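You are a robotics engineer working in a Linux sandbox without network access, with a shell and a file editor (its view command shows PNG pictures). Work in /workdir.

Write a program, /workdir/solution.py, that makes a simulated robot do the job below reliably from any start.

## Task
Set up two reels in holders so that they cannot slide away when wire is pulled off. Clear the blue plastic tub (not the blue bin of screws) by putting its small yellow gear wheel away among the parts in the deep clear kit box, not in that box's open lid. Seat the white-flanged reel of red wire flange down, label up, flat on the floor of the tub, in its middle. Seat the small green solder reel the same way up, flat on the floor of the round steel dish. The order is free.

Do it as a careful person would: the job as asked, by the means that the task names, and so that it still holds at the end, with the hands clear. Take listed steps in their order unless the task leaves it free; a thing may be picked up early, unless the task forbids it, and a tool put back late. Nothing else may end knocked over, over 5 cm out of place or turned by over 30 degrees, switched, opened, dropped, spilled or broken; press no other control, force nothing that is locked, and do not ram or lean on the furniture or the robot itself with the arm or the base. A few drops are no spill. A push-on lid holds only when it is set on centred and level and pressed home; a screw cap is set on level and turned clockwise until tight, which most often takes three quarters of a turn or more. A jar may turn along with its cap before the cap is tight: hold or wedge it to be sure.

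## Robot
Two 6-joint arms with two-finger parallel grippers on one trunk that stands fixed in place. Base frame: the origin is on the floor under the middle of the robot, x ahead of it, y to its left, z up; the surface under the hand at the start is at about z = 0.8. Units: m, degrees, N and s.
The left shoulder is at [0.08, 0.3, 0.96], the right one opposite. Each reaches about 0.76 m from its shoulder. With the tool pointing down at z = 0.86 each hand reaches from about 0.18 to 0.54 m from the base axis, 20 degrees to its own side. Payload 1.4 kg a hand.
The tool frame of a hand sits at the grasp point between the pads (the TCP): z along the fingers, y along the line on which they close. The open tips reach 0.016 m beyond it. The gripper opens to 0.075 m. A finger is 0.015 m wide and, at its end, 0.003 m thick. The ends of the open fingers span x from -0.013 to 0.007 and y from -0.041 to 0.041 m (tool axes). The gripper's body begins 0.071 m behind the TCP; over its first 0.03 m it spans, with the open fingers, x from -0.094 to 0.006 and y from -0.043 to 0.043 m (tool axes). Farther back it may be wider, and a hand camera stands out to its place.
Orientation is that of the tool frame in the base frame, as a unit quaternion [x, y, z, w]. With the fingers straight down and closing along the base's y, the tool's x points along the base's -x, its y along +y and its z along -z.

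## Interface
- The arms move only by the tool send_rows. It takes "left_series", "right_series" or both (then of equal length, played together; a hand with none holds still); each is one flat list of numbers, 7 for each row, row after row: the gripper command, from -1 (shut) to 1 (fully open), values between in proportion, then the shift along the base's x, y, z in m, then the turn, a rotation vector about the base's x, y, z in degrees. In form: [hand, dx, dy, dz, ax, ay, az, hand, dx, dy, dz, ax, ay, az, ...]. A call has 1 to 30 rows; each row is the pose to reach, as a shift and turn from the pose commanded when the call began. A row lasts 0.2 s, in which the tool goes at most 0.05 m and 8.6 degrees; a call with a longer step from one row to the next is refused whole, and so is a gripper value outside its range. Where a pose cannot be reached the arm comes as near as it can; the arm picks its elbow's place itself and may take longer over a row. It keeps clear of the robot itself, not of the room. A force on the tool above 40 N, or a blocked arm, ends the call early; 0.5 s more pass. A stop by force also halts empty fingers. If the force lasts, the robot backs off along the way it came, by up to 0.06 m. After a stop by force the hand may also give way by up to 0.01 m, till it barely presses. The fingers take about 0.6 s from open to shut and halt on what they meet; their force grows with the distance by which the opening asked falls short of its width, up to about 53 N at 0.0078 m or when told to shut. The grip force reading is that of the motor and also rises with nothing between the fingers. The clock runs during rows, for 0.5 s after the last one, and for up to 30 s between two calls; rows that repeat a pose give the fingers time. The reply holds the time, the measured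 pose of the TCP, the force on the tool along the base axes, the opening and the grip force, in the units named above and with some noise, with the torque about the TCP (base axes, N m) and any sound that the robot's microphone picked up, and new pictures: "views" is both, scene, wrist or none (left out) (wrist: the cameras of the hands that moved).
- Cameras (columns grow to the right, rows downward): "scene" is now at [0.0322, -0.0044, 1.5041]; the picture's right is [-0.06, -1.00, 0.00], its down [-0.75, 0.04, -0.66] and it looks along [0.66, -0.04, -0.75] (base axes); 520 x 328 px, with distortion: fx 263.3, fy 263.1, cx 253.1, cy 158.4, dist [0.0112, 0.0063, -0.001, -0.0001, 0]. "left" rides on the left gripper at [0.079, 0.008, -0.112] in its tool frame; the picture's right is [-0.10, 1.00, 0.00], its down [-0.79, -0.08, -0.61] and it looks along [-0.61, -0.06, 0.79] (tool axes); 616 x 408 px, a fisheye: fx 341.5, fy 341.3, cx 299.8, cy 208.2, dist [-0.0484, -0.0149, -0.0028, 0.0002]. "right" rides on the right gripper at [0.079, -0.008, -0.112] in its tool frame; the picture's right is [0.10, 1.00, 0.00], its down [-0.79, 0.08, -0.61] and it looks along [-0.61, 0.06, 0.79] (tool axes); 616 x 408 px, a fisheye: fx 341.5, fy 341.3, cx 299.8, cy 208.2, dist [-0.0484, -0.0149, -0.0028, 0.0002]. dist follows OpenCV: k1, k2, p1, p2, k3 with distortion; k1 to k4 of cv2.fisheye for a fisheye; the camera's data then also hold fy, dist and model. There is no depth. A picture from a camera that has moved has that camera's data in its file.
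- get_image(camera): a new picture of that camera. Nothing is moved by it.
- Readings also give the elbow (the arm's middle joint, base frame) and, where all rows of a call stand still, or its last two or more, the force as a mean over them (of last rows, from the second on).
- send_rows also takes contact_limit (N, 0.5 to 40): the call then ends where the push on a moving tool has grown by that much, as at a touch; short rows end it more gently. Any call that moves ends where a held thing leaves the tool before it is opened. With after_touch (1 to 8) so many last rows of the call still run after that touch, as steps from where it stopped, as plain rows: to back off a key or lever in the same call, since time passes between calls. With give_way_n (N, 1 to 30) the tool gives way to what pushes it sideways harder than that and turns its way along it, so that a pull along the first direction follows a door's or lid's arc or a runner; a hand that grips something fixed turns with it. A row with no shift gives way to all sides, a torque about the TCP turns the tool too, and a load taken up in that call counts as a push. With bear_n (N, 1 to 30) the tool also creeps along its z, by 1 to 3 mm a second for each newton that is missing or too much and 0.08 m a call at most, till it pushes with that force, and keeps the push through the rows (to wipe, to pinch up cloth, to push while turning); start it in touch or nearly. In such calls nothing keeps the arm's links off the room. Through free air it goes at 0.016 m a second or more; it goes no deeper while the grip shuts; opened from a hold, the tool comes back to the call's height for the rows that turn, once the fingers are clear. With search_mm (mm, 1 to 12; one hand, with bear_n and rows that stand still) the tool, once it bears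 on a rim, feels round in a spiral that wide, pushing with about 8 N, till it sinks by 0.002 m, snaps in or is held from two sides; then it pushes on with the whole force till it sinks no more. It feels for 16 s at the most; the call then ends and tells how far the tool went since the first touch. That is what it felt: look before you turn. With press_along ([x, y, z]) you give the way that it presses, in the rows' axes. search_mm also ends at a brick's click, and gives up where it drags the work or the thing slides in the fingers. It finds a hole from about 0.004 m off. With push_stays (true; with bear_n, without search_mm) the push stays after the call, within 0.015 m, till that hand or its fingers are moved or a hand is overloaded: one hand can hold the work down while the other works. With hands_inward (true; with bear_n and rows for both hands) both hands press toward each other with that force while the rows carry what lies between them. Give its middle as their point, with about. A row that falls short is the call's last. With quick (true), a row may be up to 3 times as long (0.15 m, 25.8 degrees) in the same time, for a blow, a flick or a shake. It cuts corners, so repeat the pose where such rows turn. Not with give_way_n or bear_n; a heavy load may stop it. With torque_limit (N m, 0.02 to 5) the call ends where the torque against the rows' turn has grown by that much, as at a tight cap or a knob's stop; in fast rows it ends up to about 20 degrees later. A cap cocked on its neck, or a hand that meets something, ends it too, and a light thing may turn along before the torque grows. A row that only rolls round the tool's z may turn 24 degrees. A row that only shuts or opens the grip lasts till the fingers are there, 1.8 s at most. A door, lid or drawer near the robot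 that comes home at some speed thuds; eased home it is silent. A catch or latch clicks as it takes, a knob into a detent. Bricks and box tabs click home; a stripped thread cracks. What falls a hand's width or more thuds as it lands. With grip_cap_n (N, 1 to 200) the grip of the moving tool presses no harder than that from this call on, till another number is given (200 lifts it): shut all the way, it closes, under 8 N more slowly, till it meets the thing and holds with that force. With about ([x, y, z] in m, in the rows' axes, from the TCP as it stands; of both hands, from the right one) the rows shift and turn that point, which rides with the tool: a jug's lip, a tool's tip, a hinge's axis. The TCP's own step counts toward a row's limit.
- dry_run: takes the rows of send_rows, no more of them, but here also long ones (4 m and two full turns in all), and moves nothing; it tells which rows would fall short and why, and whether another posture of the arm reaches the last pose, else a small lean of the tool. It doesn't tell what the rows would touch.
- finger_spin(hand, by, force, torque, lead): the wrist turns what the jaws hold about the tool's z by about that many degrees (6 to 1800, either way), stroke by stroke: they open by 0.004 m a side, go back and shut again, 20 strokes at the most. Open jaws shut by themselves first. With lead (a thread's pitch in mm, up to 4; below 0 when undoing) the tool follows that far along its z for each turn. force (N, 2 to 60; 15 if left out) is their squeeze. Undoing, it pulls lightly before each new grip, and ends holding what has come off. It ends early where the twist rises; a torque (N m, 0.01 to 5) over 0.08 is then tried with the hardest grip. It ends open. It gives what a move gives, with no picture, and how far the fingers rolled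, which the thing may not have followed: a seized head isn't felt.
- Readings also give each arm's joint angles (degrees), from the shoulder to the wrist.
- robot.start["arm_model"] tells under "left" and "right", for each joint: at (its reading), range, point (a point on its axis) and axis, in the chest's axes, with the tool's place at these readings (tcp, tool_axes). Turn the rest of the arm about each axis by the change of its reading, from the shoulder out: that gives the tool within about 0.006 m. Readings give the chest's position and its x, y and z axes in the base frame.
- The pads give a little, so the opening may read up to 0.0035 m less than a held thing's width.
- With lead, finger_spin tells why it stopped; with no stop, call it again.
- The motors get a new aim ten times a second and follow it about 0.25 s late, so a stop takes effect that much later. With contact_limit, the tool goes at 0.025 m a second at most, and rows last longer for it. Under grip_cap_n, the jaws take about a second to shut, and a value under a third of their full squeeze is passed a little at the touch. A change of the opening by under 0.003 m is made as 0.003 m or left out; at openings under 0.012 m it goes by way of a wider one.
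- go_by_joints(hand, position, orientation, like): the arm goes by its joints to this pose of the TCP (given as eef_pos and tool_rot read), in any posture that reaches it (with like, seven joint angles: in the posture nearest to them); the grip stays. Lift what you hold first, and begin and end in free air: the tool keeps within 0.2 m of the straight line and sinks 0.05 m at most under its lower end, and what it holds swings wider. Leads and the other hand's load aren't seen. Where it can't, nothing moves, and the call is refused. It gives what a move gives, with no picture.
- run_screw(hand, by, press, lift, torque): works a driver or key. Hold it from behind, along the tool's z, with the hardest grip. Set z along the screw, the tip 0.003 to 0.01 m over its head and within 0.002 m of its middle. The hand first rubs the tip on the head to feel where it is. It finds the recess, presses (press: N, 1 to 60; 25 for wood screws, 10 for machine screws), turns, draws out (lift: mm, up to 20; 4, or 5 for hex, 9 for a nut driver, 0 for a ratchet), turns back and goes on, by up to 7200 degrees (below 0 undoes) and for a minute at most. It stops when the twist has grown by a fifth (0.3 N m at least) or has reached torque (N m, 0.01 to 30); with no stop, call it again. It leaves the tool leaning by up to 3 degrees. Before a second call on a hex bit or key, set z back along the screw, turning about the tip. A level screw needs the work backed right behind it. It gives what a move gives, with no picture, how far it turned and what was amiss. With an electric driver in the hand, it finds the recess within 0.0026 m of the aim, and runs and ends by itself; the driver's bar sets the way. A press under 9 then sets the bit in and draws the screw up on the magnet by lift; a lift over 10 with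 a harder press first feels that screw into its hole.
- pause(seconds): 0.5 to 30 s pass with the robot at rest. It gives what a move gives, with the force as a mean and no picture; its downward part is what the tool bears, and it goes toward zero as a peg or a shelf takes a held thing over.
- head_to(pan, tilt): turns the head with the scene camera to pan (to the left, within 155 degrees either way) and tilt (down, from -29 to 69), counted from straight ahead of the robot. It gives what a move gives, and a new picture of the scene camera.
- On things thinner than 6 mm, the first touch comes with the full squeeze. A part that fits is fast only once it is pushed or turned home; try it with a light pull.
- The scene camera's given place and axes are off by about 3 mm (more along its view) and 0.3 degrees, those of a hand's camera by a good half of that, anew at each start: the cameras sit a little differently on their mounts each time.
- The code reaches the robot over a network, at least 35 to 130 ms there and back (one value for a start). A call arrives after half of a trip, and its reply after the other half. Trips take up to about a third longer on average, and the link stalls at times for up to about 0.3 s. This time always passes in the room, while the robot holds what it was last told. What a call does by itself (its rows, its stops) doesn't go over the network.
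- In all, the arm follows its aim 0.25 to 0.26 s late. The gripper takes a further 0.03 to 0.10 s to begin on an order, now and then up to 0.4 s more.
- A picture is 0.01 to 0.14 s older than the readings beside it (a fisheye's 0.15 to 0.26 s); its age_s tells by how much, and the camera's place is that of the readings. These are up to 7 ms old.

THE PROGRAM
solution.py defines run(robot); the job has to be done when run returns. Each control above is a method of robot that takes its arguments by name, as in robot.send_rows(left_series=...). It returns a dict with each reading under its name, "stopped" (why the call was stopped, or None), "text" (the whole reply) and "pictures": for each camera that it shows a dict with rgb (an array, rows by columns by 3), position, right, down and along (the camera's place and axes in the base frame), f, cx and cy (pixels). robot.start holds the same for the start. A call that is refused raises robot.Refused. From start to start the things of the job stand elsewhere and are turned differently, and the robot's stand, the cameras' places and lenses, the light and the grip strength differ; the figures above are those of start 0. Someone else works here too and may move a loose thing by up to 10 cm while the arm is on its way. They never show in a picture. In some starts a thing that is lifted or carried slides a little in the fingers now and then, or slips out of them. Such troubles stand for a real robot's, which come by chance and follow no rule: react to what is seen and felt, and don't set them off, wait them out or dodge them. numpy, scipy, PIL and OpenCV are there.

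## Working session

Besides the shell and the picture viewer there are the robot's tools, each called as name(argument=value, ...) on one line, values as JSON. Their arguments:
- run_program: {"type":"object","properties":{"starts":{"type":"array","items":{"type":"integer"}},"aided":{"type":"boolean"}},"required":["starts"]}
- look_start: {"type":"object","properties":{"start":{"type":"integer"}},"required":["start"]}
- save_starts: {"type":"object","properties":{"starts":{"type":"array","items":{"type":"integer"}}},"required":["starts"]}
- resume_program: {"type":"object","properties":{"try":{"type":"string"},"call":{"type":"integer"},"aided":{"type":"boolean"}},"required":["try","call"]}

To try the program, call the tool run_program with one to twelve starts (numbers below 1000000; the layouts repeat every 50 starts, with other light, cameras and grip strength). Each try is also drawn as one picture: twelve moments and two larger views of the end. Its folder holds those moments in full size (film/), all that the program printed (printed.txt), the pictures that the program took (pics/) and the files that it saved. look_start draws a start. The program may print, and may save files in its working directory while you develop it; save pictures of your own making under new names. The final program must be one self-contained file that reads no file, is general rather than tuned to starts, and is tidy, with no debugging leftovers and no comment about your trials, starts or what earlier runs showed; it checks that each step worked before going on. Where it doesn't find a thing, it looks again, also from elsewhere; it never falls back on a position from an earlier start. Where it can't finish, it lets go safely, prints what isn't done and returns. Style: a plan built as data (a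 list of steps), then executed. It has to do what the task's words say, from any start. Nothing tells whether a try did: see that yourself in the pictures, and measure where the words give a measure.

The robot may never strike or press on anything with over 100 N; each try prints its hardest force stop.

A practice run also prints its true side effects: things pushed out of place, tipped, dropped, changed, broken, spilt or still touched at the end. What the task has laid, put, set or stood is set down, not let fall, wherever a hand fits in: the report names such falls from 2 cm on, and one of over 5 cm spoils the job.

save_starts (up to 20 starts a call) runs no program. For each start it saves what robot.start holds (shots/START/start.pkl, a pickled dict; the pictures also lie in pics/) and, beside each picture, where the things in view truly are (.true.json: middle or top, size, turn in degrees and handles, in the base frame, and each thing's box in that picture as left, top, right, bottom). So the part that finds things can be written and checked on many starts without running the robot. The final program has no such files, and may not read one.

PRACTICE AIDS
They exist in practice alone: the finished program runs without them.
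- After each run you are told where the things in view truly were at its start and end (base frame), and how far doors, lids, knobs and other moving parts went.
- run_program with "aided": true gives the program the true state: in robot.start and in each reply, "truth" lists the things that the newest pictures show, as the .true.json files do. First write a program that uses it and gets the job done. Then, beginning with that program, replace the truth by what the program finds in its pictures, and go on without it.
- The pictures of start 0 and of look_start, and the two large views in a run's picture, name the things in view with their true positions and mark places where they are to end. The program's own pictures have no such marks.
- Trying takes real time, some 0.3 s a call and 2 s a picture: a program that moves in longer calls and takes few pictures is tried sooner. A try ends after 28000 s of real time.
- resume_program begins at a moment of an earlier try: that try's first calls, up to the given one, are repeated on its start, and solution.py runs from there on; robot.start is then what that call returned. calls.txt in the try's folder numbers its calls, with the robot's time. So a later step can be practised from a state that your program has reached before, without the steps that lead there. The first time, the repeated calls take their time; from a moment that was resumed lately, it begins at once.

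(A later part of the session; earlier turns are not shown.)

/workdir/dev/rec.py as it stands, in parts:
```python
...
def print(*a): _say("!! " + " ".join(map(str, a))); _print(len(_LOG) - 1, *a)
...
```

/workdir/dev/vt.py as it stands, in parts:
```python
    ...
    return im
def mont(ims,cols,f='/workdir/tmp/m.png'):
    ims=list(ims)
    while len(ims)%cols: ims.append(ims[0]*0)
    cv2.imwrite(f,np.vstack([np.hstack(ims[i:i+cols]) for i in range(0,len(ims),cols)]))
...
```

run_program(starts=[40,41,42,43,44,45,46,47,48,49])

```text
start 40: the program ran to its end; ended at 195 s after 199 calls; force stops 0; side effects: none; picture: runs/036_start40/film.png
truly, at the start (base frame, m): gear wheel middle [0.48, -0.08, 0.809], turned -180.0 degrees; deep kit box middle [0.714, -0.085, 0.827], turned 157.0 degrees; wire reel middle [0.459, -0.247, 0.822], turned -99.0 degrees; plastic cell tub middle [0.48, -0.08, 0.818], turned -180.0 degrees; solder reel middle [0.419, 0.225, 0.813], turned 129.0 degrees; dish top [0.472, 0.1, 0.814], turned 170.0 degrees; marker pen middle [0.33, -0.41, 0.809], turned -100.0 degrees; voltage knob middle [0.483, -0.427, 0.884], turned to 0.0 degrees (shut 0.0, open 270.0); supply power button middle [0.54, -0.346, 0.829], slid to -0.0 (shut 0.0, open 0.003); cross screwdriver middle [0.558, 0.385, 0.815], turned -87.0 degrees; bench power supply middle [0.561, -0.42, 0.864], turned -120.0 degrees; steel parts dish middle [0.472, 0.1, 0.815], turned 170.0 degrees; hex key middle [0.607, 0.455, 0.802], turned -100.0 degrees; masking tape middle [0.4, -0.57, 0.812], turned -180.0 degrees; deep kit box catch middle [0.601, -0.084, 0.854], turned to 90.0 degrees (shut 0.0, open 90.0); servo plug middle [0.616, -0.088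, 0.857], turned 167.0 degrees
truly, at the end (base frame, m): gear wheel middle [0.674, -0.093, 0.843], turned -168.0 degrees; deep kit box middle [0.714, -0.085, 0.827], turned 157.0 degrees; wire reel middle [0.475, -0.073, 0.826], turned -69.0 degrees; plastic cell tub middle [0.476, -0.074, 0.818], turned -180.0 degrees; solder reel middle [0.472, 0.1, 0.827], turned 115.0 degrees; dish top [0.472, 0.1, 0.814], turned 170.0 degrees; marker pen middle [0.33, -0.41, 0.809], turned -100.0 degrees; voltage knob middle [0.483, -0.427, 0.884], turned to 0.0 degrees (shut 0.0, open 270.0); masking tape middle [0.4, -0.57, 0.812], turned -180.0 degrees; output button middle [0.521, -0.379, 0.829], slid to -0.0 (shut 0.0, open 0.003); bench power supply middle [0.561, -0.42, 0.864], turned -120.0 degrees; supply power button middle [0.54, -0.346, 0.829], slid to -0.0 (shut 0.0, open 0.003); cross screwdriver middle [0.558, 0.385, 0.815], turned -87.0 degrees; wire offcut middle [0.382, -0.715, 0.802], turned -80.0 degrees; wire offcut middle [0.451, -0.692, 0.802], turned -150.0 degrees; hex key middle [0.607, 0.455, 0.802], turned -100.0 degrees
truly, parts that move: voltage knob turns from 0 (shut) to 270 (open) degrees: 0 at the start, 0 to 0 on the way, 0 at the end; supply power button slides from 0 (shut) to 3 (open) mm: -0 at the start, -0 to -0 on the way, -0 at the end; deep kit box catch turns from 0 (shut) to 90 (open) degrees: 90 at the start, 90 to 90 on the way, 90 at the end; servo horn turns from -90 (shut) to 90 (open) degrees: -0 at the start, -0 to -0 on the way, -0 at the end; deep kit box catch turns from 0 (shut) to 90 (open) degrees: 90 at the start, 90 to 90 on the way, 90 at the end; deep kit box catch turns from 0 (shut) to 90 (open) degrees: 90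 at the start, 90 to 90 on the way, 90 at the end; thumb stick turns from -25 (shut) to 25 (open) degrees: -0 at the start, -0 to -0 on the way, -0 at the end; output button slides from 0 (shut) to 3 (open) mm: -0 at the start, -0 to -0 on the way, -0 at the end
all done

start 41: the program ran to its end; ended at 186 s after 192 calls; force stops 0; side effects: none; picture: runs/036_start41/film.png
truly, at the start (base frame, m): gear wheel middle [0.48, -0.08, 0.809], turned -180.0 degrees; deep kit box middle [0.714, -0.085, 0.827], turned 157.0 degrees; wire reel middle [0.337, -0.198, 0.822], turned -90.0 degrees; plastic cell tub middle [0.48, -0.08, 0.818], turned -180.0 degrees; solder reel middle [0.412, 0.235, 0.813], turned -27.0 degrees; dish top [0.444, 0.068, 0.814], turned 65.0 degrees; marker pen middle [0.33, -0.41, 0.809], turned -100.0 degrees; voltage knob middle [0.483, -0.427, 0.884], turned to 0.0 degrees (shut 0.0, open 270.0); output button middle [0.521, -0.379, 0.829], slid to -0.0 (shut 0.0, open 0.003); supply power button middle [0.54, -0.346, 0.829], slid to -0.0 (shut 0.0, open 0.003); cross screwdriver middle [0.558, 0.385, 0.815], turned -87.0 degrees; bench power supply middle [0.561, -0.42, 0.864], turned -120.0 degrees; steel parts dish middle [0.444, 0.068, 0.815], turned 65.0 degrees; hex key middle [0.607, 0.455, 0.802], turned -100.0 degrees; masking tape middle [0.4, -0.57, 0.812], turned -180.0 degrees; deep kit box catch middle [0.601, -0.084, 0.854], turned to 90.0 degrees (shut 0.0, open 90.0)
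truly, at the end (base frame, m): gear wheel middle [0.673, -0.095, 0.843], turned -164.0 degrees; deep kit box middle [0.714, -0.085, 0.827], turned 157.0 degrees; wire reel middle [0.478, -0.074, 0.826], turned -77.0 degrees; plastic cell tub middle [0.48, -0.074, 0.818], turned 180.0 degrees; solder reel middle [0.446, 0.067, 0.827], turned -48.0 degrees; dish top [0.444, 0.068, 0.814], turned 65.0 degrees; marker pen middle [0.33, -0.41, 0.809], turned -100.0 degrees; voltage knob middle [0.483, -0.427, 0.884], turned to 0.0 degrees (shut 0.0, open 270.0); masking tape middle [0.4, -0.57, 0.812], turned -180.0 degrees; output button middle [0.521, -0.379, 0.829], slid to -0.0 (shut 0.0, open 0.003); bench power supply middle [0.561, -0.42, 0.864], turned -120.0 degrees; cross screwdriver middle [0.558, 0.385, 0.815], turned -87.0 degrees; wire offcut middle [0.382, -0.715, 0.802], turned -80.0 degrees; wire offcut middle [0.451, -0.692, 0.802], turned -150.0 degrees; hex key middle [0.607, 0.455, 0.802], turned -100.0 degrees; steel parts dish middle [0.444, 0.068, 0.815], turned 65.0 degrees
truly, parts that move: voltage knob turns from 0 (shut) to 270 (open) degrees: 0 at the start, 0 to 0 on the way, 0 at the end; output button slides from 0 (shut) to 3 (open) mm: -0 at the start, -0 to -0 on the way, -0 at the end; supply power button slides from 0 (shut) to 3 (open) mm: -0 at the start, -0 to -0 on the way, -0 at the end; deep kit box catch turns from 0 (shut) to 90 (open) degrees: 90 at the start, 90 to 90 on the way, 90 at the end; servo horn turns from -90 (shut) to 90 (open) degrees: -0 at the start, -0 to -0 on the way, -0 at the end; deep kit box catch turns from 0 (shut) to 90 (open) degrees: 90 at the start, 90 to 90 on the way, 90 at the end; deep kit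 box catch turns from 0 (shut) to 90 (open) degrees: 90 at the start, 90 to 90 on the way, 90 at the end; thumb stick turns from -25 (shut) to 25 (open) degrees: -0 at the start, -0 to -0 on the way, -0 at the end
all done

start 42: the program ran to its end; ended at 209 s after 216 calls; force stops 0; side effects: none; picture: runs/036_start42/film.png
truly, at the start (base frame, m): gear wheel middle [0.48, -0.08, 0.809], turned -180.0 degrees; deep kit box middle [0.714, -0.085, 0.827], turned 157.0 degrees; wire reel middle [0.335, -0.233, 0.822], turned 58.0 degrees; plastic cell tub middle [0.48, -0.08, 0.818], turned -180.0 degrees; solder reel middle [0.3, 0.168, 0.813], turned -43.0 degrees; dish top [0.549, 0.148, 0.814], turned 66.0 degrees; marker pen middle [0.33, -0.41, 0.809], turned -100.0 degrees; voltage knob middle [0.483, -0.427, 0.884], turned to 0.0 degrees (shut 0.0, open 270.0); supply power button middle [0.54, -0.346, 0.829], slid to -0.0 (shut 0.0, open 0.003); cross screwdriver middle [0.558, 0.385, 0.815], turned -87.0 degrees; bench power supply middle [0.561, -0.42, 0.864], turned -120.0 degrees; steel parts dish middle [0.549, 0.148, 0.815], turned 66.0 degrees; hex key middle [0.607, 0.455, 0.802], turned -100.0 degrees; masking tape middle [0.4, -0.57, 0.812], turned -180.0 degrees; deep kit box catch middle [0.601, -0.084, 0.854], turned to 90.0 degrees (shut 0.0, open 90.0); servo plug middle [0.616, -0.088, 0.857], turned 167.0 degrees
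truly, at the end (base frame, m): gear wheel middle [0.68, -0.095, 0.843], turned -174.0 degrees; deep kit box middle [0.714, -0.085, 0.827], turned 157.0 degrees; wire reel middle [0.48, -0.075, 0.826], turned 77.0 degrees; plastic cell tub middle [0.481, -0.075, 0.818], turned 180.0 degrees; solder reel middle [0.55, 0.149, 0.827], turned -31.0 degrees; dish top [0.549, 0.148, 0.814], turned 66.0 degrees; marker pen middle [0.33, -0.41, 0.809], turned -100.0 degrees; voltage knob middle [0.483, -0.427, 0.884], turned to 0.0 degrees (shut 0.0, open 270.0); masking tape middle [0.4, -0.57, 0.812], turned -180.0 degrees; output button middle [0.521, -0.379, 0.829], slid to -0.0 (shut 0.0, open 0.003); bench power supply middle [0.561, -0.42, 0.864], turned -120.0 degrees; supply power button middle [0.54, -0.346, 0.829], slid to -0.0 (shut 0.0, open 0.003); cross screwdriver middle [0.558, 0.385, 0.815], turned -87.0 degrees; wire offcut middle [0.382, -0.715, 0.802], turned -80.0 degrees; wire offcut middle [0.451, -0.692, 0.802], turned -150.0 degrees; hex key middle [0.607, 0.455, 0.802], turned -100.0 degrees
truly, parts that move: voltage knob turns from 0 (shut) to 270 (open) degrees: 0 at the start, 0 to 0 on the way, 0 at the end; supply power button slides from 0 (shut) to 3 (open) mm: -0 at the start, -0 to -0 on the way, -0 at the end; deep kit box catch turns from 0 (shut) to 90 (open) degrees: 90 at the start, 90 to 90 on the way, 90 at the end; output button slides from 0 (shut) to 3 (open) mm: -0 at the start, -0 to -0 on the way, -0 at the end; deep kit box catch turns from 0 (shut) to 90 (open) degrees: 90 at the start, 90 to 90 on the way, 90 at the end; deep kit box catch turns from 0 (shut) to 90 (open) degrees: 90 at the start, 90 to 90 on the way,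 90 at the end; thumb stick turns from -25 (shut) to 25 (open) degrees: -0 at the start, -0 to -0 on the way, -0 at the end; servo horn turns from -90 (shut) to 90 (open) degrees: -0 at the start, -0 to -0 on the way, -0 at the end
all done

start 43: the program ran to its end; ended at 190 s after 191 calls; force stops 0; side effects: none; picture: runs/036_start43/film.png
truly, at the start (base frame, m): gear wheel middle [0.53, -0.08, 0.809], turned -180.0 degrees; deep kit box middle [0.764, -0.085, 0.827], turned 157.0 degrees; wire reel middle [0.565, -0.222, 0.822], turned 165.0 degrees; plastic cell tub middle [0.53, -0.08, 0.818], turned -180.0 degrees; solder reel middle [0.496, 0.217, 0.813], turned -79.0 degrees; dish top [0.432, 0.079, 0.814], turned -127.0 degrees; marker pen middle [0.38, -0.41, 0.809], turned -100.0 degrees; voltage knob middle [0.533, -0.427, 0.884], turned to 0.0 degrees (shut 0.0, open 270.0); output button middle [0.571, -0.379, 0.829], slid to -0.0 (shut 0.0, open 0.003); supply power button middle [0.59, -0.346, 0.829], slid to -0.0 (shut 0.0, open 0.003); steel parts dish middle [0.432, 0.079, 0.815], turned -127.0 degrees; cross screwdriver middle [0.608, 0.385, 0.815], turned -87.0 degrees; bench power supply middle [0.611, -0.42, 0.864], turned -120.0 degrees; masking tape middle [0.45, -0.57, 0.812], turned -180.0 degrees; hex key middle [0.657, 0.455, 0.802], turned -100.0 degrees; deep kit box catch middle [0.651, -0.084, 0.854], turned to 90.0 degrees (shut 0.0, open 90.0)
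truly, at the end (base frame, m): gear wheel middle [0.726, -0.097, 0.843], turned -175.0 degrees; deep kit box middle [0.764, -0.085, 0.827], turned 157.0 degrees; wire reel middle [0.531, -0.074, 0.826], turned -180.0 degrees; plastic cell tub middle [0.532, -0.073, 0.818], turned 180.0 degrees; solder reel middle [0.436, 0.078, 0.827], turned -100.0 degrees; dish top [0.432, 0.079, 0.814], turned -127.0 degrees; marker pen middle [0.38, -0.41, 0.809], turned -100.0 degrees; voltage knob middle [0.533, -0.427, 0.884], turned to 0.0 degrees (shut 0.0, open 270.0); masking tape middle [0.45, -0.57, 0.812], turned -180.0 degrees; output button middle [0.571, -0.379, 0.829], slid to -0.0 (shut 0.0, open 0.003); supply power button middle [0.59, -0.346, 0.829], slid to -0.0 (shut 0.0, open 0.003); bench power supply middle [0.611, -0.42, 0.864], turned -120.0 degrees; cross screwdriver middle [0.608, 0.385, 0.815], turned -87.0 degrees; wire offcut middle [0.432, -0.715, 0.802], turned -80.0 degrees; steel parts dish middle [0.432, 0.079, 0.815], turned -127.0 degrees; hex key middle [0.657, 0.455, 0.802], turned -100.0 degrees
truly, parts that move: voltage knob turns from 0 (shut) to 270 (open) degrees: 0 at the start, 0 to 0 on the way, 0 at the end; output button slides from 0 (shut) to 3 (open) mm: -0 at the start, -0 to -0 on the way, -0 at the end; supply power button slides from 0 (shut) to 3 (open) mm: -0 at the start, -0 to -0 on the way, -0 at the end; deep kit box catch turns from 0 (shut) to 90 (open) degrees: 90 at the start, 90 to 90 on the way, 90 at the end; deep kit box catch turns from 0 (shut) to 90 (open) degrees: 90 at the start, 90 to 90 on the way, 90 at the end; deep kit box catch turns from 0 (shut) to 90 (open) degrees: 90 at the start, 90 to 90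 on the way, 90 at the end; thumb stick turns from -25 (shut) to 25 (open) degrees: -0 at the start, -0 to -0 on the way, -0 at the end; servo horn turns from -90 (shut) to 90 (open) degrees: -0 at the start, -0 to -0 on the way, -0 at the end
all done

start 44: the program ran to its end; ended at 214 s after 218 calls; force stops 0; side effects: none; picture: runs/036_start44/film.png
truly, at the start (base frame, m): gear wheel middle [0.48, -0.13, 0.809], turned -180.0 degrees; deep kit box middle [0.714, -0.135, 0.827], turned 157.0 degrees; wire reel middle [0.365, -0.256, 0.822], turned -47.0 degrees; plastic cell tub middle [0.48, -0.13, 0.818], turned -180.0 degrees; solder reel middle [0.378, 0.306, 0.813], turned -16.0 degrees; dish top [0.426, 0.129, 0.814], turned -94.0 degrees; cross screwdriver middle [0.558, 0.335, 0.815], turned -87.0 degrees; steel parts dish middle [0.426, 0.129, 0.815], turned -94.0 degrees; marker pen middle [0.33, -0.46, 0.809], turned -100.0 degrees; voltage knob middle [0.483, -0.477, 0.884], turned to 0.0 degrees (shut 0.0, open 270.0); hex key middle [0.607, 0.405, 0.802], turned -100.0 degrees; bench power supply middle [0.561, -0.47, 0.864], turned -120.0 degrees; deep kit box catch middle [0.601, -0.134, 0.854], turned to 90.0 degrees (shut 0.0, open 90.0); servo plug middle [0.616, -0.138, 0.857], turned 167.0 degrees; servo lead middle [0.663, -0.186, 0.863]; servo horn middle [0.687, -0.191, 0.866], turned to -0.0 degrees (shut -90.0, open 90.0)
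truly, at the end (base frame, m): gear wheel middle [0.676, -0.147, 0.843], turned -177.0 degrees; deep kit box middle [0.714, -0.135, 0.827], turned 157.0 degrees; wire reel middle [0.478, -0.127, 0.826], turned 7.0 degrees; plastic cell tub middle [0.479, -0.125, 0.818], turned 180.0 degrees; solder reel middle [0.426, 0.129, 0.827], turned -36.0 degrees; dish top [0.426, 0.129, 0.814], turned -94.0 degrees; marker pen middle [0.33, -0.46, 0.809], turned -100.0 degrees; voltage knob middle [0.483, -0.477, 0.884], turned to 0.0 degrees (shut 0.0, open 270.0); output button middle [0.521, -0.429, 0.829], slid to -0.0 (shut 0.0, open 0.003); masking tape middle [0.4, -0.62, 0.812], turned -180.0 degrees; supply power button middle [0.54, -0.396, 0.829], slid to -0.0 (shut 0.0, open 0.003); bench power supply middle [0.561, -0.47, 0.864], turned -120.0 degrees; cross screwdriver middle [0.558, 0.335, 0.815], turned -87.0 degrees; steel parts dish middle [0.426, 0.129, 0.815], turned -94.0 degrees; hex key middle [0.607, 0.405, 0.802], turned -100.0 degrees; glass fuse middle [0.596, 0.5, 0.802], turned -90.0 degrees
truly, parts that move: voltage knob turns from 0 (shut) to 270 (open) degrees: 0 at the start, 0 to 0 on the way, 0 at the end; deep kit box catch turns from 0 (shut) to 90 (open) degrees: 90 at the start, 90 to 90 on the way, 90 at the end; servo horn turns from -90 (shut) to 90 (open) degrees: -0 at the start, -0 to -0 on the way, -0 at the end; deep kit box catch turns from 0 (shut) to 90 (open) degrees: 90 at the start, 90 to 90 on the way, 90 at the end; deep kit box catch turns from 0 (shut) to 90 (open) degrees: 90 at the start, 90 to 90 on the way, 90 at the end; thumb stick turns from -25 (shut) to 25 (open) degrees: -0 at the start, -0 to -0 on the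 way, -0 at the end; supply power button slides from 0 (shut) to 3 (open) mm: -0 at the start, -0 to -0 on the way, -0 at the end; output button slides from 0 (shut) to 3 (open) mm: -0 at the start, -0 to -0 on the way, -0 at the end
wire reel in the tub, try 1: the wire reel doesn't show in the right hand's camera
all done

start 45: the program ran to its end; ended at 200 s after 194 calls; force stops 0; side effects: none; picture: runs/036_start45/film.png
truly, at the start (base frame, m): gear wheel middle [0.43, -0.13, 0.809], turned -180.0 degrees; deep kit box middle [0.664, -0.135, 0.827], turned 157.0 degrees; wire reel middle [0.468, -0.299, 0.822], turned -18.0 degrees; plastic cell tub middle [0.43, -0.13, 0.818], turned -180.0 degrees; solder reel middle [0.289, 0.189, 0.813], turned 97.0 degrees; dish top [0.491, 0.09, 0.814], turned 77.0 degrees; cross screwdriver middle [0.508, 0.335, 0.815], turned -87.0 degrees; output button middle [0.471, -0.429, 0.829], slid to -0.0 (shut 0.0, open 0.003); voltage knob middle [0.433, -0.477, 0.884], turned to 0.0 degrees (shut 0.0, open 270.0); hex key middle [0.557, 0.405, 0.802], turned -100.0 degrees; bench power supply middle [0.511, -0.47, 0.864], turned -120.0 degrees; marker pen middle [0.28, -0.46, 0.809], turned -100.0 degrees; deep kit box catch middle [0.551, -0.134, 0.854], turned to 90.0 degrees (shut 0.0, open 90.0); servo plug middle [0.566, -0.138, 0.857], turned 167.0 degrees; steel parts dish middle [0.491, 0.09, 0.815], turned 77.0 degrees; servo lead middle [0.613, -0.186, 0.863]
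truly, at the end (base frame, m): gear wheel middle [0.621, -0.148, 0.843], turned 176.0 degrees; deep kit box middle [0.664, -0.135, 0.827], turned 157.0 degrees; wire reel middle [0.427, -0.126, 0.826], turned -42.0 degrees; plastic cell tub middle [0.429, -0.124, 0.818], turned 180.0 degrees; solder reel middle [0.492, 0.091, 0.827], turned 100.0 degrees; dish top [0.491, 0.09, 0.814], turned 77.0 degrees; marker pen middle [0.28, -0.46, 0.809], turned -100.0 degrees; voltage knob middle [0.433, -0.477, 0.884], turned to 0.0 degrees (shut 0.0, open 270.0); output button middle [0.471, -0.429, 0.829], slid to -0.0 (shut 0.0, open 0.003); supply power button middle [0.49, -0.396, 0.829], slid to -0.0 (shut 0.0, open 0.003); bench power supply middle [0.511, -0.47, 0.864], turned -120.0 degrees; masking tape middle [0.35, -0.62, 0.812], turned -180.0 degrees; cross screwdriver middle [0.508, 0.335, 0.815], turned -87.0 degrees; hex key middle [0.557, 0.405, 0.802], turned -100.0 degrees; wire offcut middle [0.401, -0.742, 0.802], turned -150.0 degrees; wire offcut middle [0.332, -0.765, 0.802], turned -80.0 degrees
truly, parts that move: output button slides from 0 (shut) to 3 (open) mm: -0 at the start, -0 to -0 on the way, -0 at the end; voltage knob turns from 0 (shut) to 270 (open) degrees: 0 at the start, 0 to 0 on the way, 0 at the end; deep kit box catch turns from 0 (shut) to 90 (open) degrees: 90 at the start, 90 to 90 on the way, 90 at the end; servo horn turns from -90 (shut) to 90 (open) degrees: -0 at the start, -0 to -0 on the way, -0 at the end; supply power button slides from 0 (shut) to 3 (open) mm: -0 at the start, -0 to -0 on the way, -0 at the end; deep kit box catch turns from 0 (shut) to 90 (open) degrees: 90 at the start, 90 to 90 on the way, 90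 at the end; deep kit box catch turns from 0 (shut) to 90 (open) degrees: 90 at the start, 90 to 90 on the way, 90 at the end; thumb stick turns from -25 (shut) to 25 (open) degrees: -0 at the start, -0 to -0 on the way, -0 at the end
all done

start 46: the program ran to its end; ended at 202 s after 217 calls; force stops 0; side effects: none; picture: runs/036_start46/film.png
truly, at the start (base frame, m): gear wheel middle [0.43, -0.08, 0.809], turned -180.0 degrees; deep kit box middle [0.664, -0.085, 0.827], turned 157.0 degrees; wire reel middle [0.344, -0.202, 0.822], turned -158.0 degrees; plastic cell tub middle [0.43, -0.08, 0.818], turned -180.0 degrees; solder reel middle [0.39, 0.232, 0.813], turned -72.0 degrees; dish top [0.328, 0.068, 0.814], turned 163.0 degrees; supply power button middle [0.49, -0.346, 0.829], slid to -0.0 (shut 0.0, open 0.003); voltage knob middle [0.433, -0.427, 0.884], turned to 0.0 degrees (shut 0.0, open 270.0); cross screwdriver middle [0.508, 0.385, 0.815], turned -87.0 degrees; bench power supply middle [0.511, -0.42, 0.864], turned -120.0 degrees; marker pen middle [0.28, -0.41, 0.809], turned -100.0 degrees; hex key middle [0.557, 0.455, 0.802], turned -100.0 degrees; steel parts dish middle [0.328, 0.068, 0.815], turned 163.0 degrees; deep kit box catch middle [0.551, -0.084, 0.854], turned to 90.0 degrees (shut 0.0, open 90.0); servo lead middle [0.613, -0.136, 0.863]; servo plug middle [0.566, -0.088, 0.857], turned 167.0 degrees
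truly, at the end (base frame, m): gear wheel middle [0.623, -0.096, 0.843], turned 176.0 degrees; deep kit box middle [0.664, -0.085, 0.827], turned 157.0 degrees; wire reel middle [0.427, -0.077, 0.826], turned -165.0 degrees; plastic cell tub middle [0.427, -0.075, 0.818], turned 180.0 degrees; solder reel middle [0.328, 0.068, 0.827], turned -82.0 degrees; dish top [0.328, 0.068, 0.814], turned 163.0 degrees; marker pen middle [0.28, -0.41, 0.809], turned -100.0 degrees; voltage knob middle [0.433, -0.427, 0.884], turned to 0.0 degrees (shut 0.0, open 270.0); masking tape middle [0.35, -0.57, 0.812], turned -180.0 degrees; output button middle [0.471, -0.379, 0.829], slid to -0.0 (shut 0.0, open 0.003); bench power supply middle [0.511, -0.42, 0.864], turned -120.0 degrees; supply power button middle [0.49, -0.346, 0.829], slid to -0.0 (shut 0.0, open 0.003); cross screwdriver middle [0.508, 0.385, 0.815], turned -87.0 degrees; hex key middle [0.557, 0.455, 0.802], turned -100.0 degrees; wire offcut middle [0.332, -0.715, 0.802], turned -80.0 degrees; wire offcut middle [0.401, -0.692, 0.802], turned -150.0 degrees
truly, parts that move: supply power button slides from 0 (shut) to 3 (open) mm: -0 at the start, -0 to -0 on the way, -0 at the end; voltage knob turns from 0 (shut) to 270 (open) degrees: 0 at the start, 0 to 0 on the way, 0 at the end; deep kit box catch turns from 0 (shut) to 90 (open) degrees: 90 at the start, 90 to 90 on the way, 90 at the end; servo horn turns from -90 (shut) to 90 (open) degrees: -0 at the start, -0 to -0 on the way, -0 at the end; output button slides from 0 (shut) to 3 (open) mm: -0 at the start, -0 to -0 on the way, -0 at the end; deep kit box catch turns from 0 (shut) to 90 (open) degrees: 90 at the start, 90 to 90 on the way,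 90 at the end; deep kit box catch turns from 0 (shut) to 90 (open) degrees: 90 at the start, 90 to 90 on the way, 90 at the end; thumb stick turns from -25 (shut) to 25 (open) degrees: -0 at the start, -0 to -0 on the way, -0 at the end
all done

start 47: the program ran to its end; ended at 213 s after 214 calls; force stops 0; side effects: none; picture: runs/036_start47/film.png
truly, at the start (base frame, m): gear wheel middle [0.48, -0.08, 0.809], turned -180.0 degrees; deep kit box middle [0.714, -0.085, 0.827], turned 157.0 degrees; wire reel middle [0.495, -0.217, 0.822], turned -180.0 degrees; plastic cell tub middle [0.48, -0.08, 0.818], turned -180.0 degrees; solder reel middle [0.359, 0.241, 0.813], turned -138.0 degrees; dish top [0.53, 0.149, 0.814], turned 75.0 degrees; marker pen middle [0.33, -0.41, 0.809], turned -100.0 degrees; voltage knob middle [0.483, -0.427, 0.884], turned to 0.0 degrees (shut 0.0, open 270.0); supply power button middle [0.54, -0.346, 0.829], slid to -0.0 (shut 0.0, open 0.003); cross screwdriver middle [0.558, 0.385, 0.815], turned -87.0 degrees; bench power supply middle [0.561, -0.42, 0.864], turned -120.0 degrees; steel parts dish middle [0.53, 0.149, 0.815], turned 75.0 degrees; hex key middle [0.607, 0.455, 0.802], turned -100.0 degrees; masking tape middle [0.4, -0.57, 0.812], turned -180.0 degrees; deep kit box catch middle [0.601, -0.084, 0.854], turned to 90.0 degrees (shut 0.0, open 90.0); servo plug middle [0.616, -0.088, 0.857], turned 167.0 degrees
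truly, at the end (base frame, m): gear wheel middle [0.676, -0.094, 0.843], turned -168.0 degrees; deep kit box middle [0.714, -0.085, 0.827], turned 157.0 degrees; wire reel middle [0.48, -0.081, 0.826], turned -158.0 degrees; plastic cell tub middle [0.481, -0.081, 0.818], turned -180.0 degrees; solder reel middle [0.529, 0.15, 0.827], turned -136.0 degrees; dish top [0.53, 0.149, 0.814], turned 75.0 degrees; marker pen middle [0.33, -0.41, 0.809], turned -100.0 degrees; voltage knob middle [0.483, -0.427, 0.884], turned to 0.0 degrees (shut 0.0, open 270.0); masking tape middle [0.4, -0.57, 0.812], turned -180.0 degrees; output button middle [0.521, -0.379, 0.829], slid to -0.0 (shut 0.0, open 0.003); bench power supply middle [0.561, -0.42, 0.864], turned -120.0 degrees; supply power button middle [0.54, -0.346, 0.829], slid to -0.0 (shut 0.0, open 0.003); cross screwdriver middle [0.558, 0.385, 0.815], turned -87.0 degrees; wire offcut middle [0.382, -0.715, 0.802], turned -80.0 degrees; wire offcut middle [0.451, -0.692, 0.802], turned -150.0 degrees; hex key middle [0.607, 0.455, 0.802], turned -100.0 degrees
truly, parts that move: voltage knob turns from 0 (shut) to 270 (open) degrees: 0 at the start, 0 to 0 on the way, 0 at the end; supply power button slides from 0 (shut) to 3 (open) mm: -0 at the start, -0 to -0 on the way, -0 at the end; deep kit box catch turns from 0 (shut) to 90 (open) degrees: 90 at the start, 90 to 90 on the way, 90 at the end; servo horn turns from -90 (shut) to 90 (open) degrees: -0 at the start, -0 to -0 on the way, -0 at the end; deep kit box catch turns from 0 (shut) to 90 (open) degrees: 90 at the start, 90 to 90 on the way, 90 at the end; deep kit box catch turns from 0 (shut) to 90 (open) degrees: 90 at the start, 90 to 90 on the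 way, 90 at the end; thumb stick turns from -25 (shut) to 25 (open) degrees: -0 at the start, -0 to -0 on the way, -0 at the end; output button slides from 0 (shut) to 3 (open) mm: -0 at the start, -0 to -0 on the way, -0 at the end
all done

start 48: the program ran to its end; ended at 205 s after 223 calls; force stops 0; side effects: none; picture: runs/036_start48/film.png
truly, at the start (base frame, m): gear wheel middle [0.43, -0.08, 0.809], turned -180.0 degrees; deep kit box middle [0.664, -0.085, 0.827], turned 157.0 degrees; wire reel middle [0.442, -0.226, 0.822], turned 75.0 degrees; plastic cell tub middle [0.43, -0.08, 0.818], turned -180.0 degrees; solder reel middle [0.391, 0.333, 0.813], turned 143.0 degrees; dish top [0.438, 0.151, 0.814], turned -176.0 degrees; supply power button middle [0.49, -0.346, 0.829], slid to -0.0 (shut 0.0, open 0.003); voltage knob middle [0.433, -0.427, 0.884], turned to 0.0 degrees (shut 0.0, open 270.0); cross screwdriver middle [0.508, 0.385, 0.815], turned -87.0 degrees; steel parts dish middle [0.438, 0.151, 0.815], turned -176.0 degrees; bench power supply middle [0.511, -0.42, 0.864], turned -120.0 degrees; marker pen middle [0.28, -0.41, 0.809], turned -100.0 degrees; hex key middle [0.557, 0.455, 0.802], turned -100.0 degrees; deep kit box catch middle [0.551, -0.084, 0.854], turned to 90.0 degrees (shut 0.0, open 90.0); servo lead middle [0.613, -0.136, 0.863]; servo plug middle [0.566, -0.088, 0.857], turned 167.0 degrees
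truly, at the end (base frame, m): gear wheel middle [0.621, -0.098, 0.843], turned -176.0 degrees; deep kit box middle [0.665, -0.086, 0.827], turned 157.0 degrees; wire reel middle [0.429, -0.075, 0.826], turned 96.0 degrees; plastic cell tub middle [0.43, -0.073, 0.818], turned 180.0 degrees; solder reel middle [0.438, 0.15, 0.827], turned 111.0 degrees; dish top [0.438, 0.151, 0.814], turned -176.0 degrees; marker pen middle [0.28, -0.41, 0.809], turned -100.0 degrees; voltage knob middle [0.433, -0.427, 0.884], turned to 0.0 degrees (shut 0.0, open 270.0); masking tape middle [0.35, -0.57, 0.812], turned -180.0 degrees; output button middle [0.471, -0.379, 0.829], slid to -0.0 (shut 0.0, open 0.003); bench power supply middle [0.511, -0.42, 0.864], turned -120.0 degrees; supply power button middle [0.49, -0.346, 0.829], slid to -0.0 (shut 0.0, open 0.003); cross screwdriver middle [0.508, 0.385, 0.815], turned -87.0 degrees; hex key middle [0.557, 0.455, 0.802], turned -100.0 degrees; wire offcut middle [0.332, -0.715, 0.802], turned -80.0 degrees; wire offcut middle [0.401, -0.692, 0.802], turned -150.0 degrees
truly, parts that move: supply power button slides from 0 (shut) to 3 (open) mm: -0 at the start, -0 to -0 on the way, -0 at the end; voltage knob turns from 0 (shut) to 270 (open) degrees: 0 at the start, 0 to 0 on the way, 0 at the end; deep kit box catch turns from 0 (shut) to 90 (open) degrees: 90 at the start, 90 to 90 on the way, 90 at the end; servo horn turns from -90 (shut) to 90 (open) degrees: -0 at the start, -0 to -0 on the way, 0 at the end; output button slides from 0 (shut) to 3 (open) mm: -0 at the start, -0 to -0 on the way, -0 at the end; deep kit box catch turns from 0 (shut) to 90 (open) degrees: 90 at the start, 90 to 90 on the way, 90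 at the end; deep kit box catch turns from 0 (shut) to 90 (open) degrees: 90 at the start, 90 to 90 on the way, 90 at the end; thumb stick turns from -25 (shut) to 25 (open) degrees: -0 at the start, -0 to -0 on the way, 0 at the end
all done

start 49: the program ran to its end; ended at 194 s after 190 calls; force stops 0; side effects: none; picture: runs/036_start49/film.png
truly, at the start (base frame, m): gear wheel middle [0.48, -0.13, 0.809], turned -180.0 degrees; deep kit box middle [0.714, -0.135, 0.827], turned 157.0 degrees; wire reel middle [0.371, -0.258, 0.822], turned -108.0 degrees; plastic cell tub middle [0.48, -0.13, 0.818], turned -180.0 degrees; solder reel middle [0.352, 0.116, 0.813], turned -172.0 degrees; dish top [0.565, 0.137, 0.814], turned -167.0 degrees; cross screwdriver middle [0.558, 0.335, 0.815], turned -87.0 degrees; marker pen middle [0.33, -0.46, 0.809], turned -100.0 degrees; voltage knob middle [0.483, -0.477, 0.884], turned to 0.0 degrees (shut 0.0, open 270.0); hex key middle [0.607, 0.405, 0.802], turned -100.0 degrees; bench power supply middle [0.561, -0.47, 0.864], turned -120.0 degrees; steel parts dish middle [0.565, 0.137, 0.815], turned -167.0 degrees; deep kit box catch middle [0.601, -0.134, 0.854], turned to 90.0 degrees (shut 0.0, open 90.0); servo plug middle [0.616, -0.138, 0.857], turned 167.0 degrees; servo lead middle [0.663, -0.186, 0.863]; servo horn middle [0.687, -0.191, 0.866], turned to -0.0 degrees (shut -90.0, open 90.0)
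truly, at the end (base frame, m): gear wheel middle [0.671, -0.151, 0.844], turned 174.0 degrees; deep kit box middle [0.714, -0.135, 0.827], turned 157.0 degrees; wire reel middle [0.478, -0.126, 0.826], turned -82.0 degrees; plastic cell tub middle [0.48, -0.125, 0.818], turned 180.0 degrees; solder reel middle [0.567, 0.139, 0.827], turned -152.0 degrees; dish top [0.565, 0.137, 0.814], turned -167.0 degrees; marker pen middle [0.33, -0.46, 0.809], turned -100.0 degrees; voltage knob middle [0.483, -0.477, 0.884], turned to 0.0 degrees (shut 0.0, open 270.0); output button middle [0.521, -0.429, 0.829], slid to -0.0 (shut 0.0, open 0.003); masking tape middle [0.4, -0.62, 0.812], turned -180.0 degrees; supply power button middle [0.54, -0.396, 0.829], slid to -0.0 (shut 0.0, open 0.003); bench power supply middle [0.561, -0.47, 0.864], turned -120.0 degrees; cross screwdriver middle [0.558, 0.335, 0.815], turned -87.0 degrees; hex key middle [0.607, 0.405, 0.802], turned -100.0 degrees; wire offcut middle [0.382, -0.765, 0.802], turned -80.0 degrees; wire offcut middle [0.451, -0.742, 0.802], turned -150.0 degrees
truly, parts that move: voltage knob turns from 0 (shut) to 270 (open) degrees: 0 at the start, 0 to 0 on the way, 0 at the end; deep kit box catch turns from 0 (shut) to 90 (open) degrees: 90 at the start, 90 to 90 on the way, 90 at the end; servo horn turns from -90 (shut) to 90 (open) degrees: -0 at the start, -0 to -0 on the way, -0 at the end; output button slides from 0 (shut) to 3 (open) mm: -0 at the start, -0 to -0 on the way, -0 at the end; supply power button slides from 0 (shut) to 3 (open) mm: -0 at the start, -0 to -0 on the way, -0 at the end; deep kit box catch turns from 0 (shut) to 90 (open) degrees: 90 at the start, 90 to 90 on the way, 90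 at the end; deep kit box catch turns from 0 (shut) to 90 (open) degrees: 90 at the start, 90 to 90 on the way, 90 at the end; thumb stick turns from -25 (shut) to 25 (open) degrees: -0 at the start, -0 to -0 on the way, -0 at the end
all done
```

View /workdir/runs/036_start44/film.png

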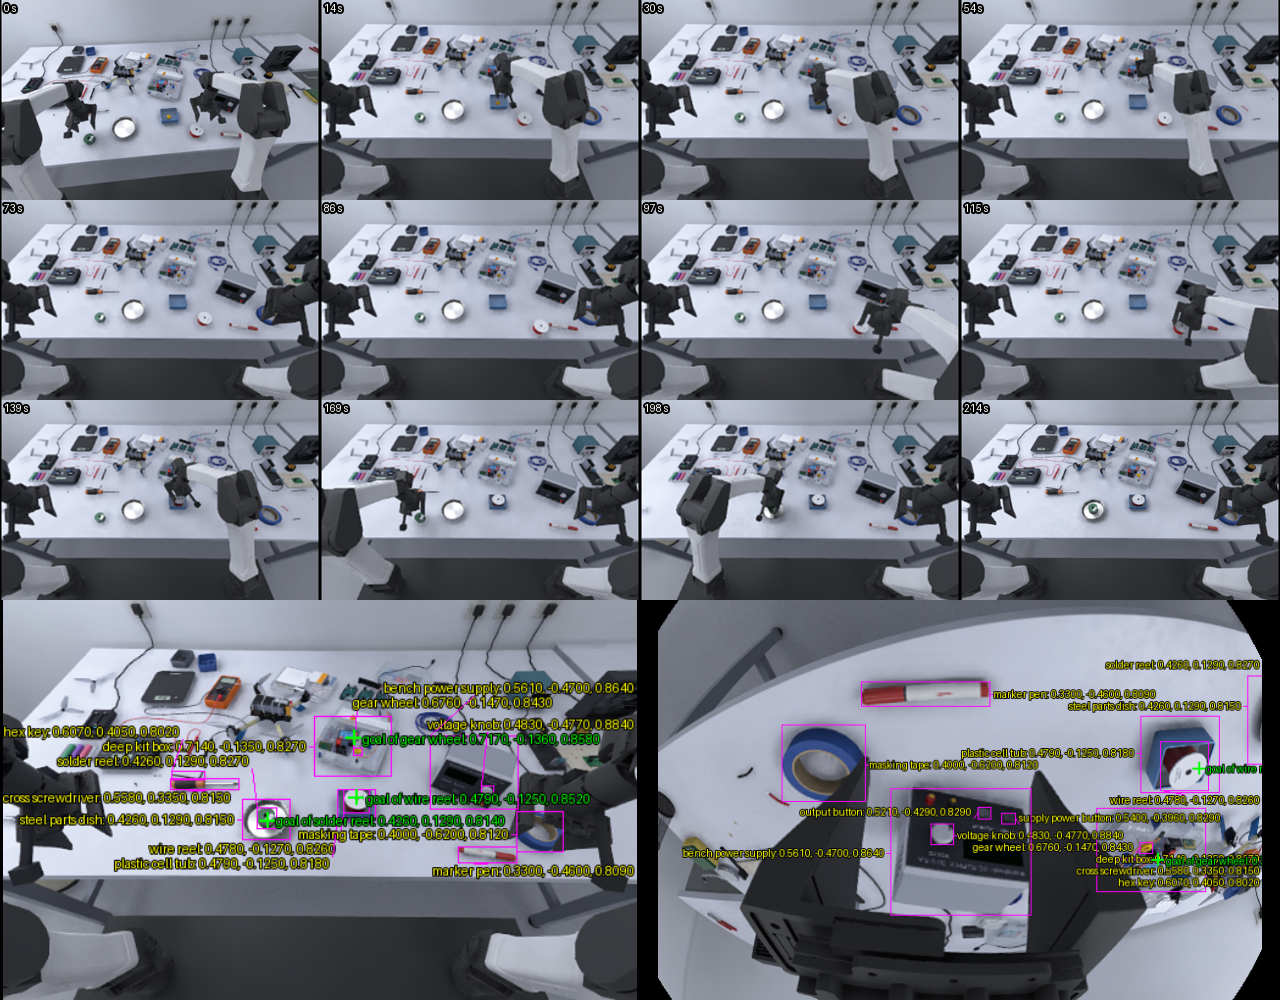

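```bash
cd /workdir; ls runs/036_start44 runs/036_start44/film; ls runs/036_start44/pics | grep png | tr '\n' ' '; echo; head -5 runs/036_start44/calls.txt | cut -c1-200; grep -n -E "get_image|head_to" runs/036_start44/calls.txt | cut -c1-70 | tr '\n' '|'
```

```text
runs/036_start44:
calls.txt
film
film.png
pics
printed.txt
solution.py

runs/036_start44/film:
00_0s.png
01_14s.png
02_30s.png
03_54s.png
04_73s.png
05_86s.png
06_97s.png
07_115s.png
08_139s.png
09_169s.png
10_198s.png
11_214s.png
000_left.png 000_right.png 000_scene.png 006_scene.png 010_right.png 019_right.png 024_right.png 035_right.png 047_right.png 052_right.png 058_right.png 077_right.png 082_scene.png 086_right.png 093_scene.png 097_right.png 100_right.png 102_right.png 108_right.png 118_right.png 125_right.png 132_right.png 141_right.png 147_right.png 153_right.png 162_right.png 165_right.png 168_right.png 180_right.png 185_scene.png 188_left.png 196_left.png 202_left.png 209_left.png 218_left.png 224_left.png 228_left.png 232_left.png 242_left.png 247_scene.png 
1 0.9 s send_rows
2 3.5 s send_rows
3 4.3 s send_rows
4 6.8 s send_rows
5 8.0 s head_to
5:5 8.0 s head_to|8:8 14.7 s get_image|16:16 20.8 s get_image|21:21 24.2 s get_image|30:30 33.0 s get_image|40:40 42.4 s get_image|45:45 46.1 s get_image|50:50 49.6 s get_image|66:66 66.3 s get_image|70:70 73.6 s head_to|73:73 79.2 s get_image|79:79 86.7 s head_to|82:82 91.8 s get_image|85:85 94.9 s get_image|87:87 95.9 s get_image|92:92 99.9 s get_image|101:101 106.8 s get_image|107:107 111.0 s get_image|113:113 115.7 s get_image|121:121 124.6 s get_image|127:127 128.9 s get_image|132:132 132.9 s get_image|140:140 138.7 s get_image|143:143 140.6 s get_image|146:146 144.6 s get_image|157:157 153.8 s get_image|161:161 160.3 s head_to|164:164 165.7 s get_image|171:171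 170.9 s get_image|177:177 175.1 s get_image|183:183 179.9 s get_image|191:191 187.8 s get_image|197:197 192.6 s get_image|201:201 195.3 s get_image|204:204 199.1 s get_image|214:214 207.3 s get_image|218:218 213.8 s head_to|
```

```bash
cd /workdir; python3 - <<'E'
import cv2,numpy as np,glob,re,json
d='runs/036_start44/pics/'
ims=[cv2.resize(cv2.imread(d+n+'.png'),(480,318)) for n in('082_scene','086_right','093_scene')]
cv2.imwrite('tmp/m.png',np.hstack(ims))
# end close-ups: last right-hand picture (wire), last left-hand picture (solder), last right-hand picture before 2nd scene (gear)
rows=[[],[],[]]
for s in range(40,50):
    fs=sorted(glob.glob(f'runs/036_start{s}/pics/*.png'))
    sc=[i for i,f in enumerate(fs) if 'scene' in f]
    g=fs[sc[2]-1]
    w=[f for f in fs if 'right' in f][-1]; l=[f for f in fs if 'left' in f][-1]
    for r,f in zip(rows,(g,w,l)):
        im=cv2.imread(f)[60:330,170:440]
        im=cv2.resize(im,(256,256)); cv2.putText(im,str(s),(4,18),0,0.6,(0,255,255),2); r.append(im)
M=np.vstack([np.hstack(r[k:k+5]) for r in rows for k in (0,5)])
cv2.imwrite('tmp/m2.png',M); print(M.shape)
E
```

```text
(1536, 1280, 3)
```

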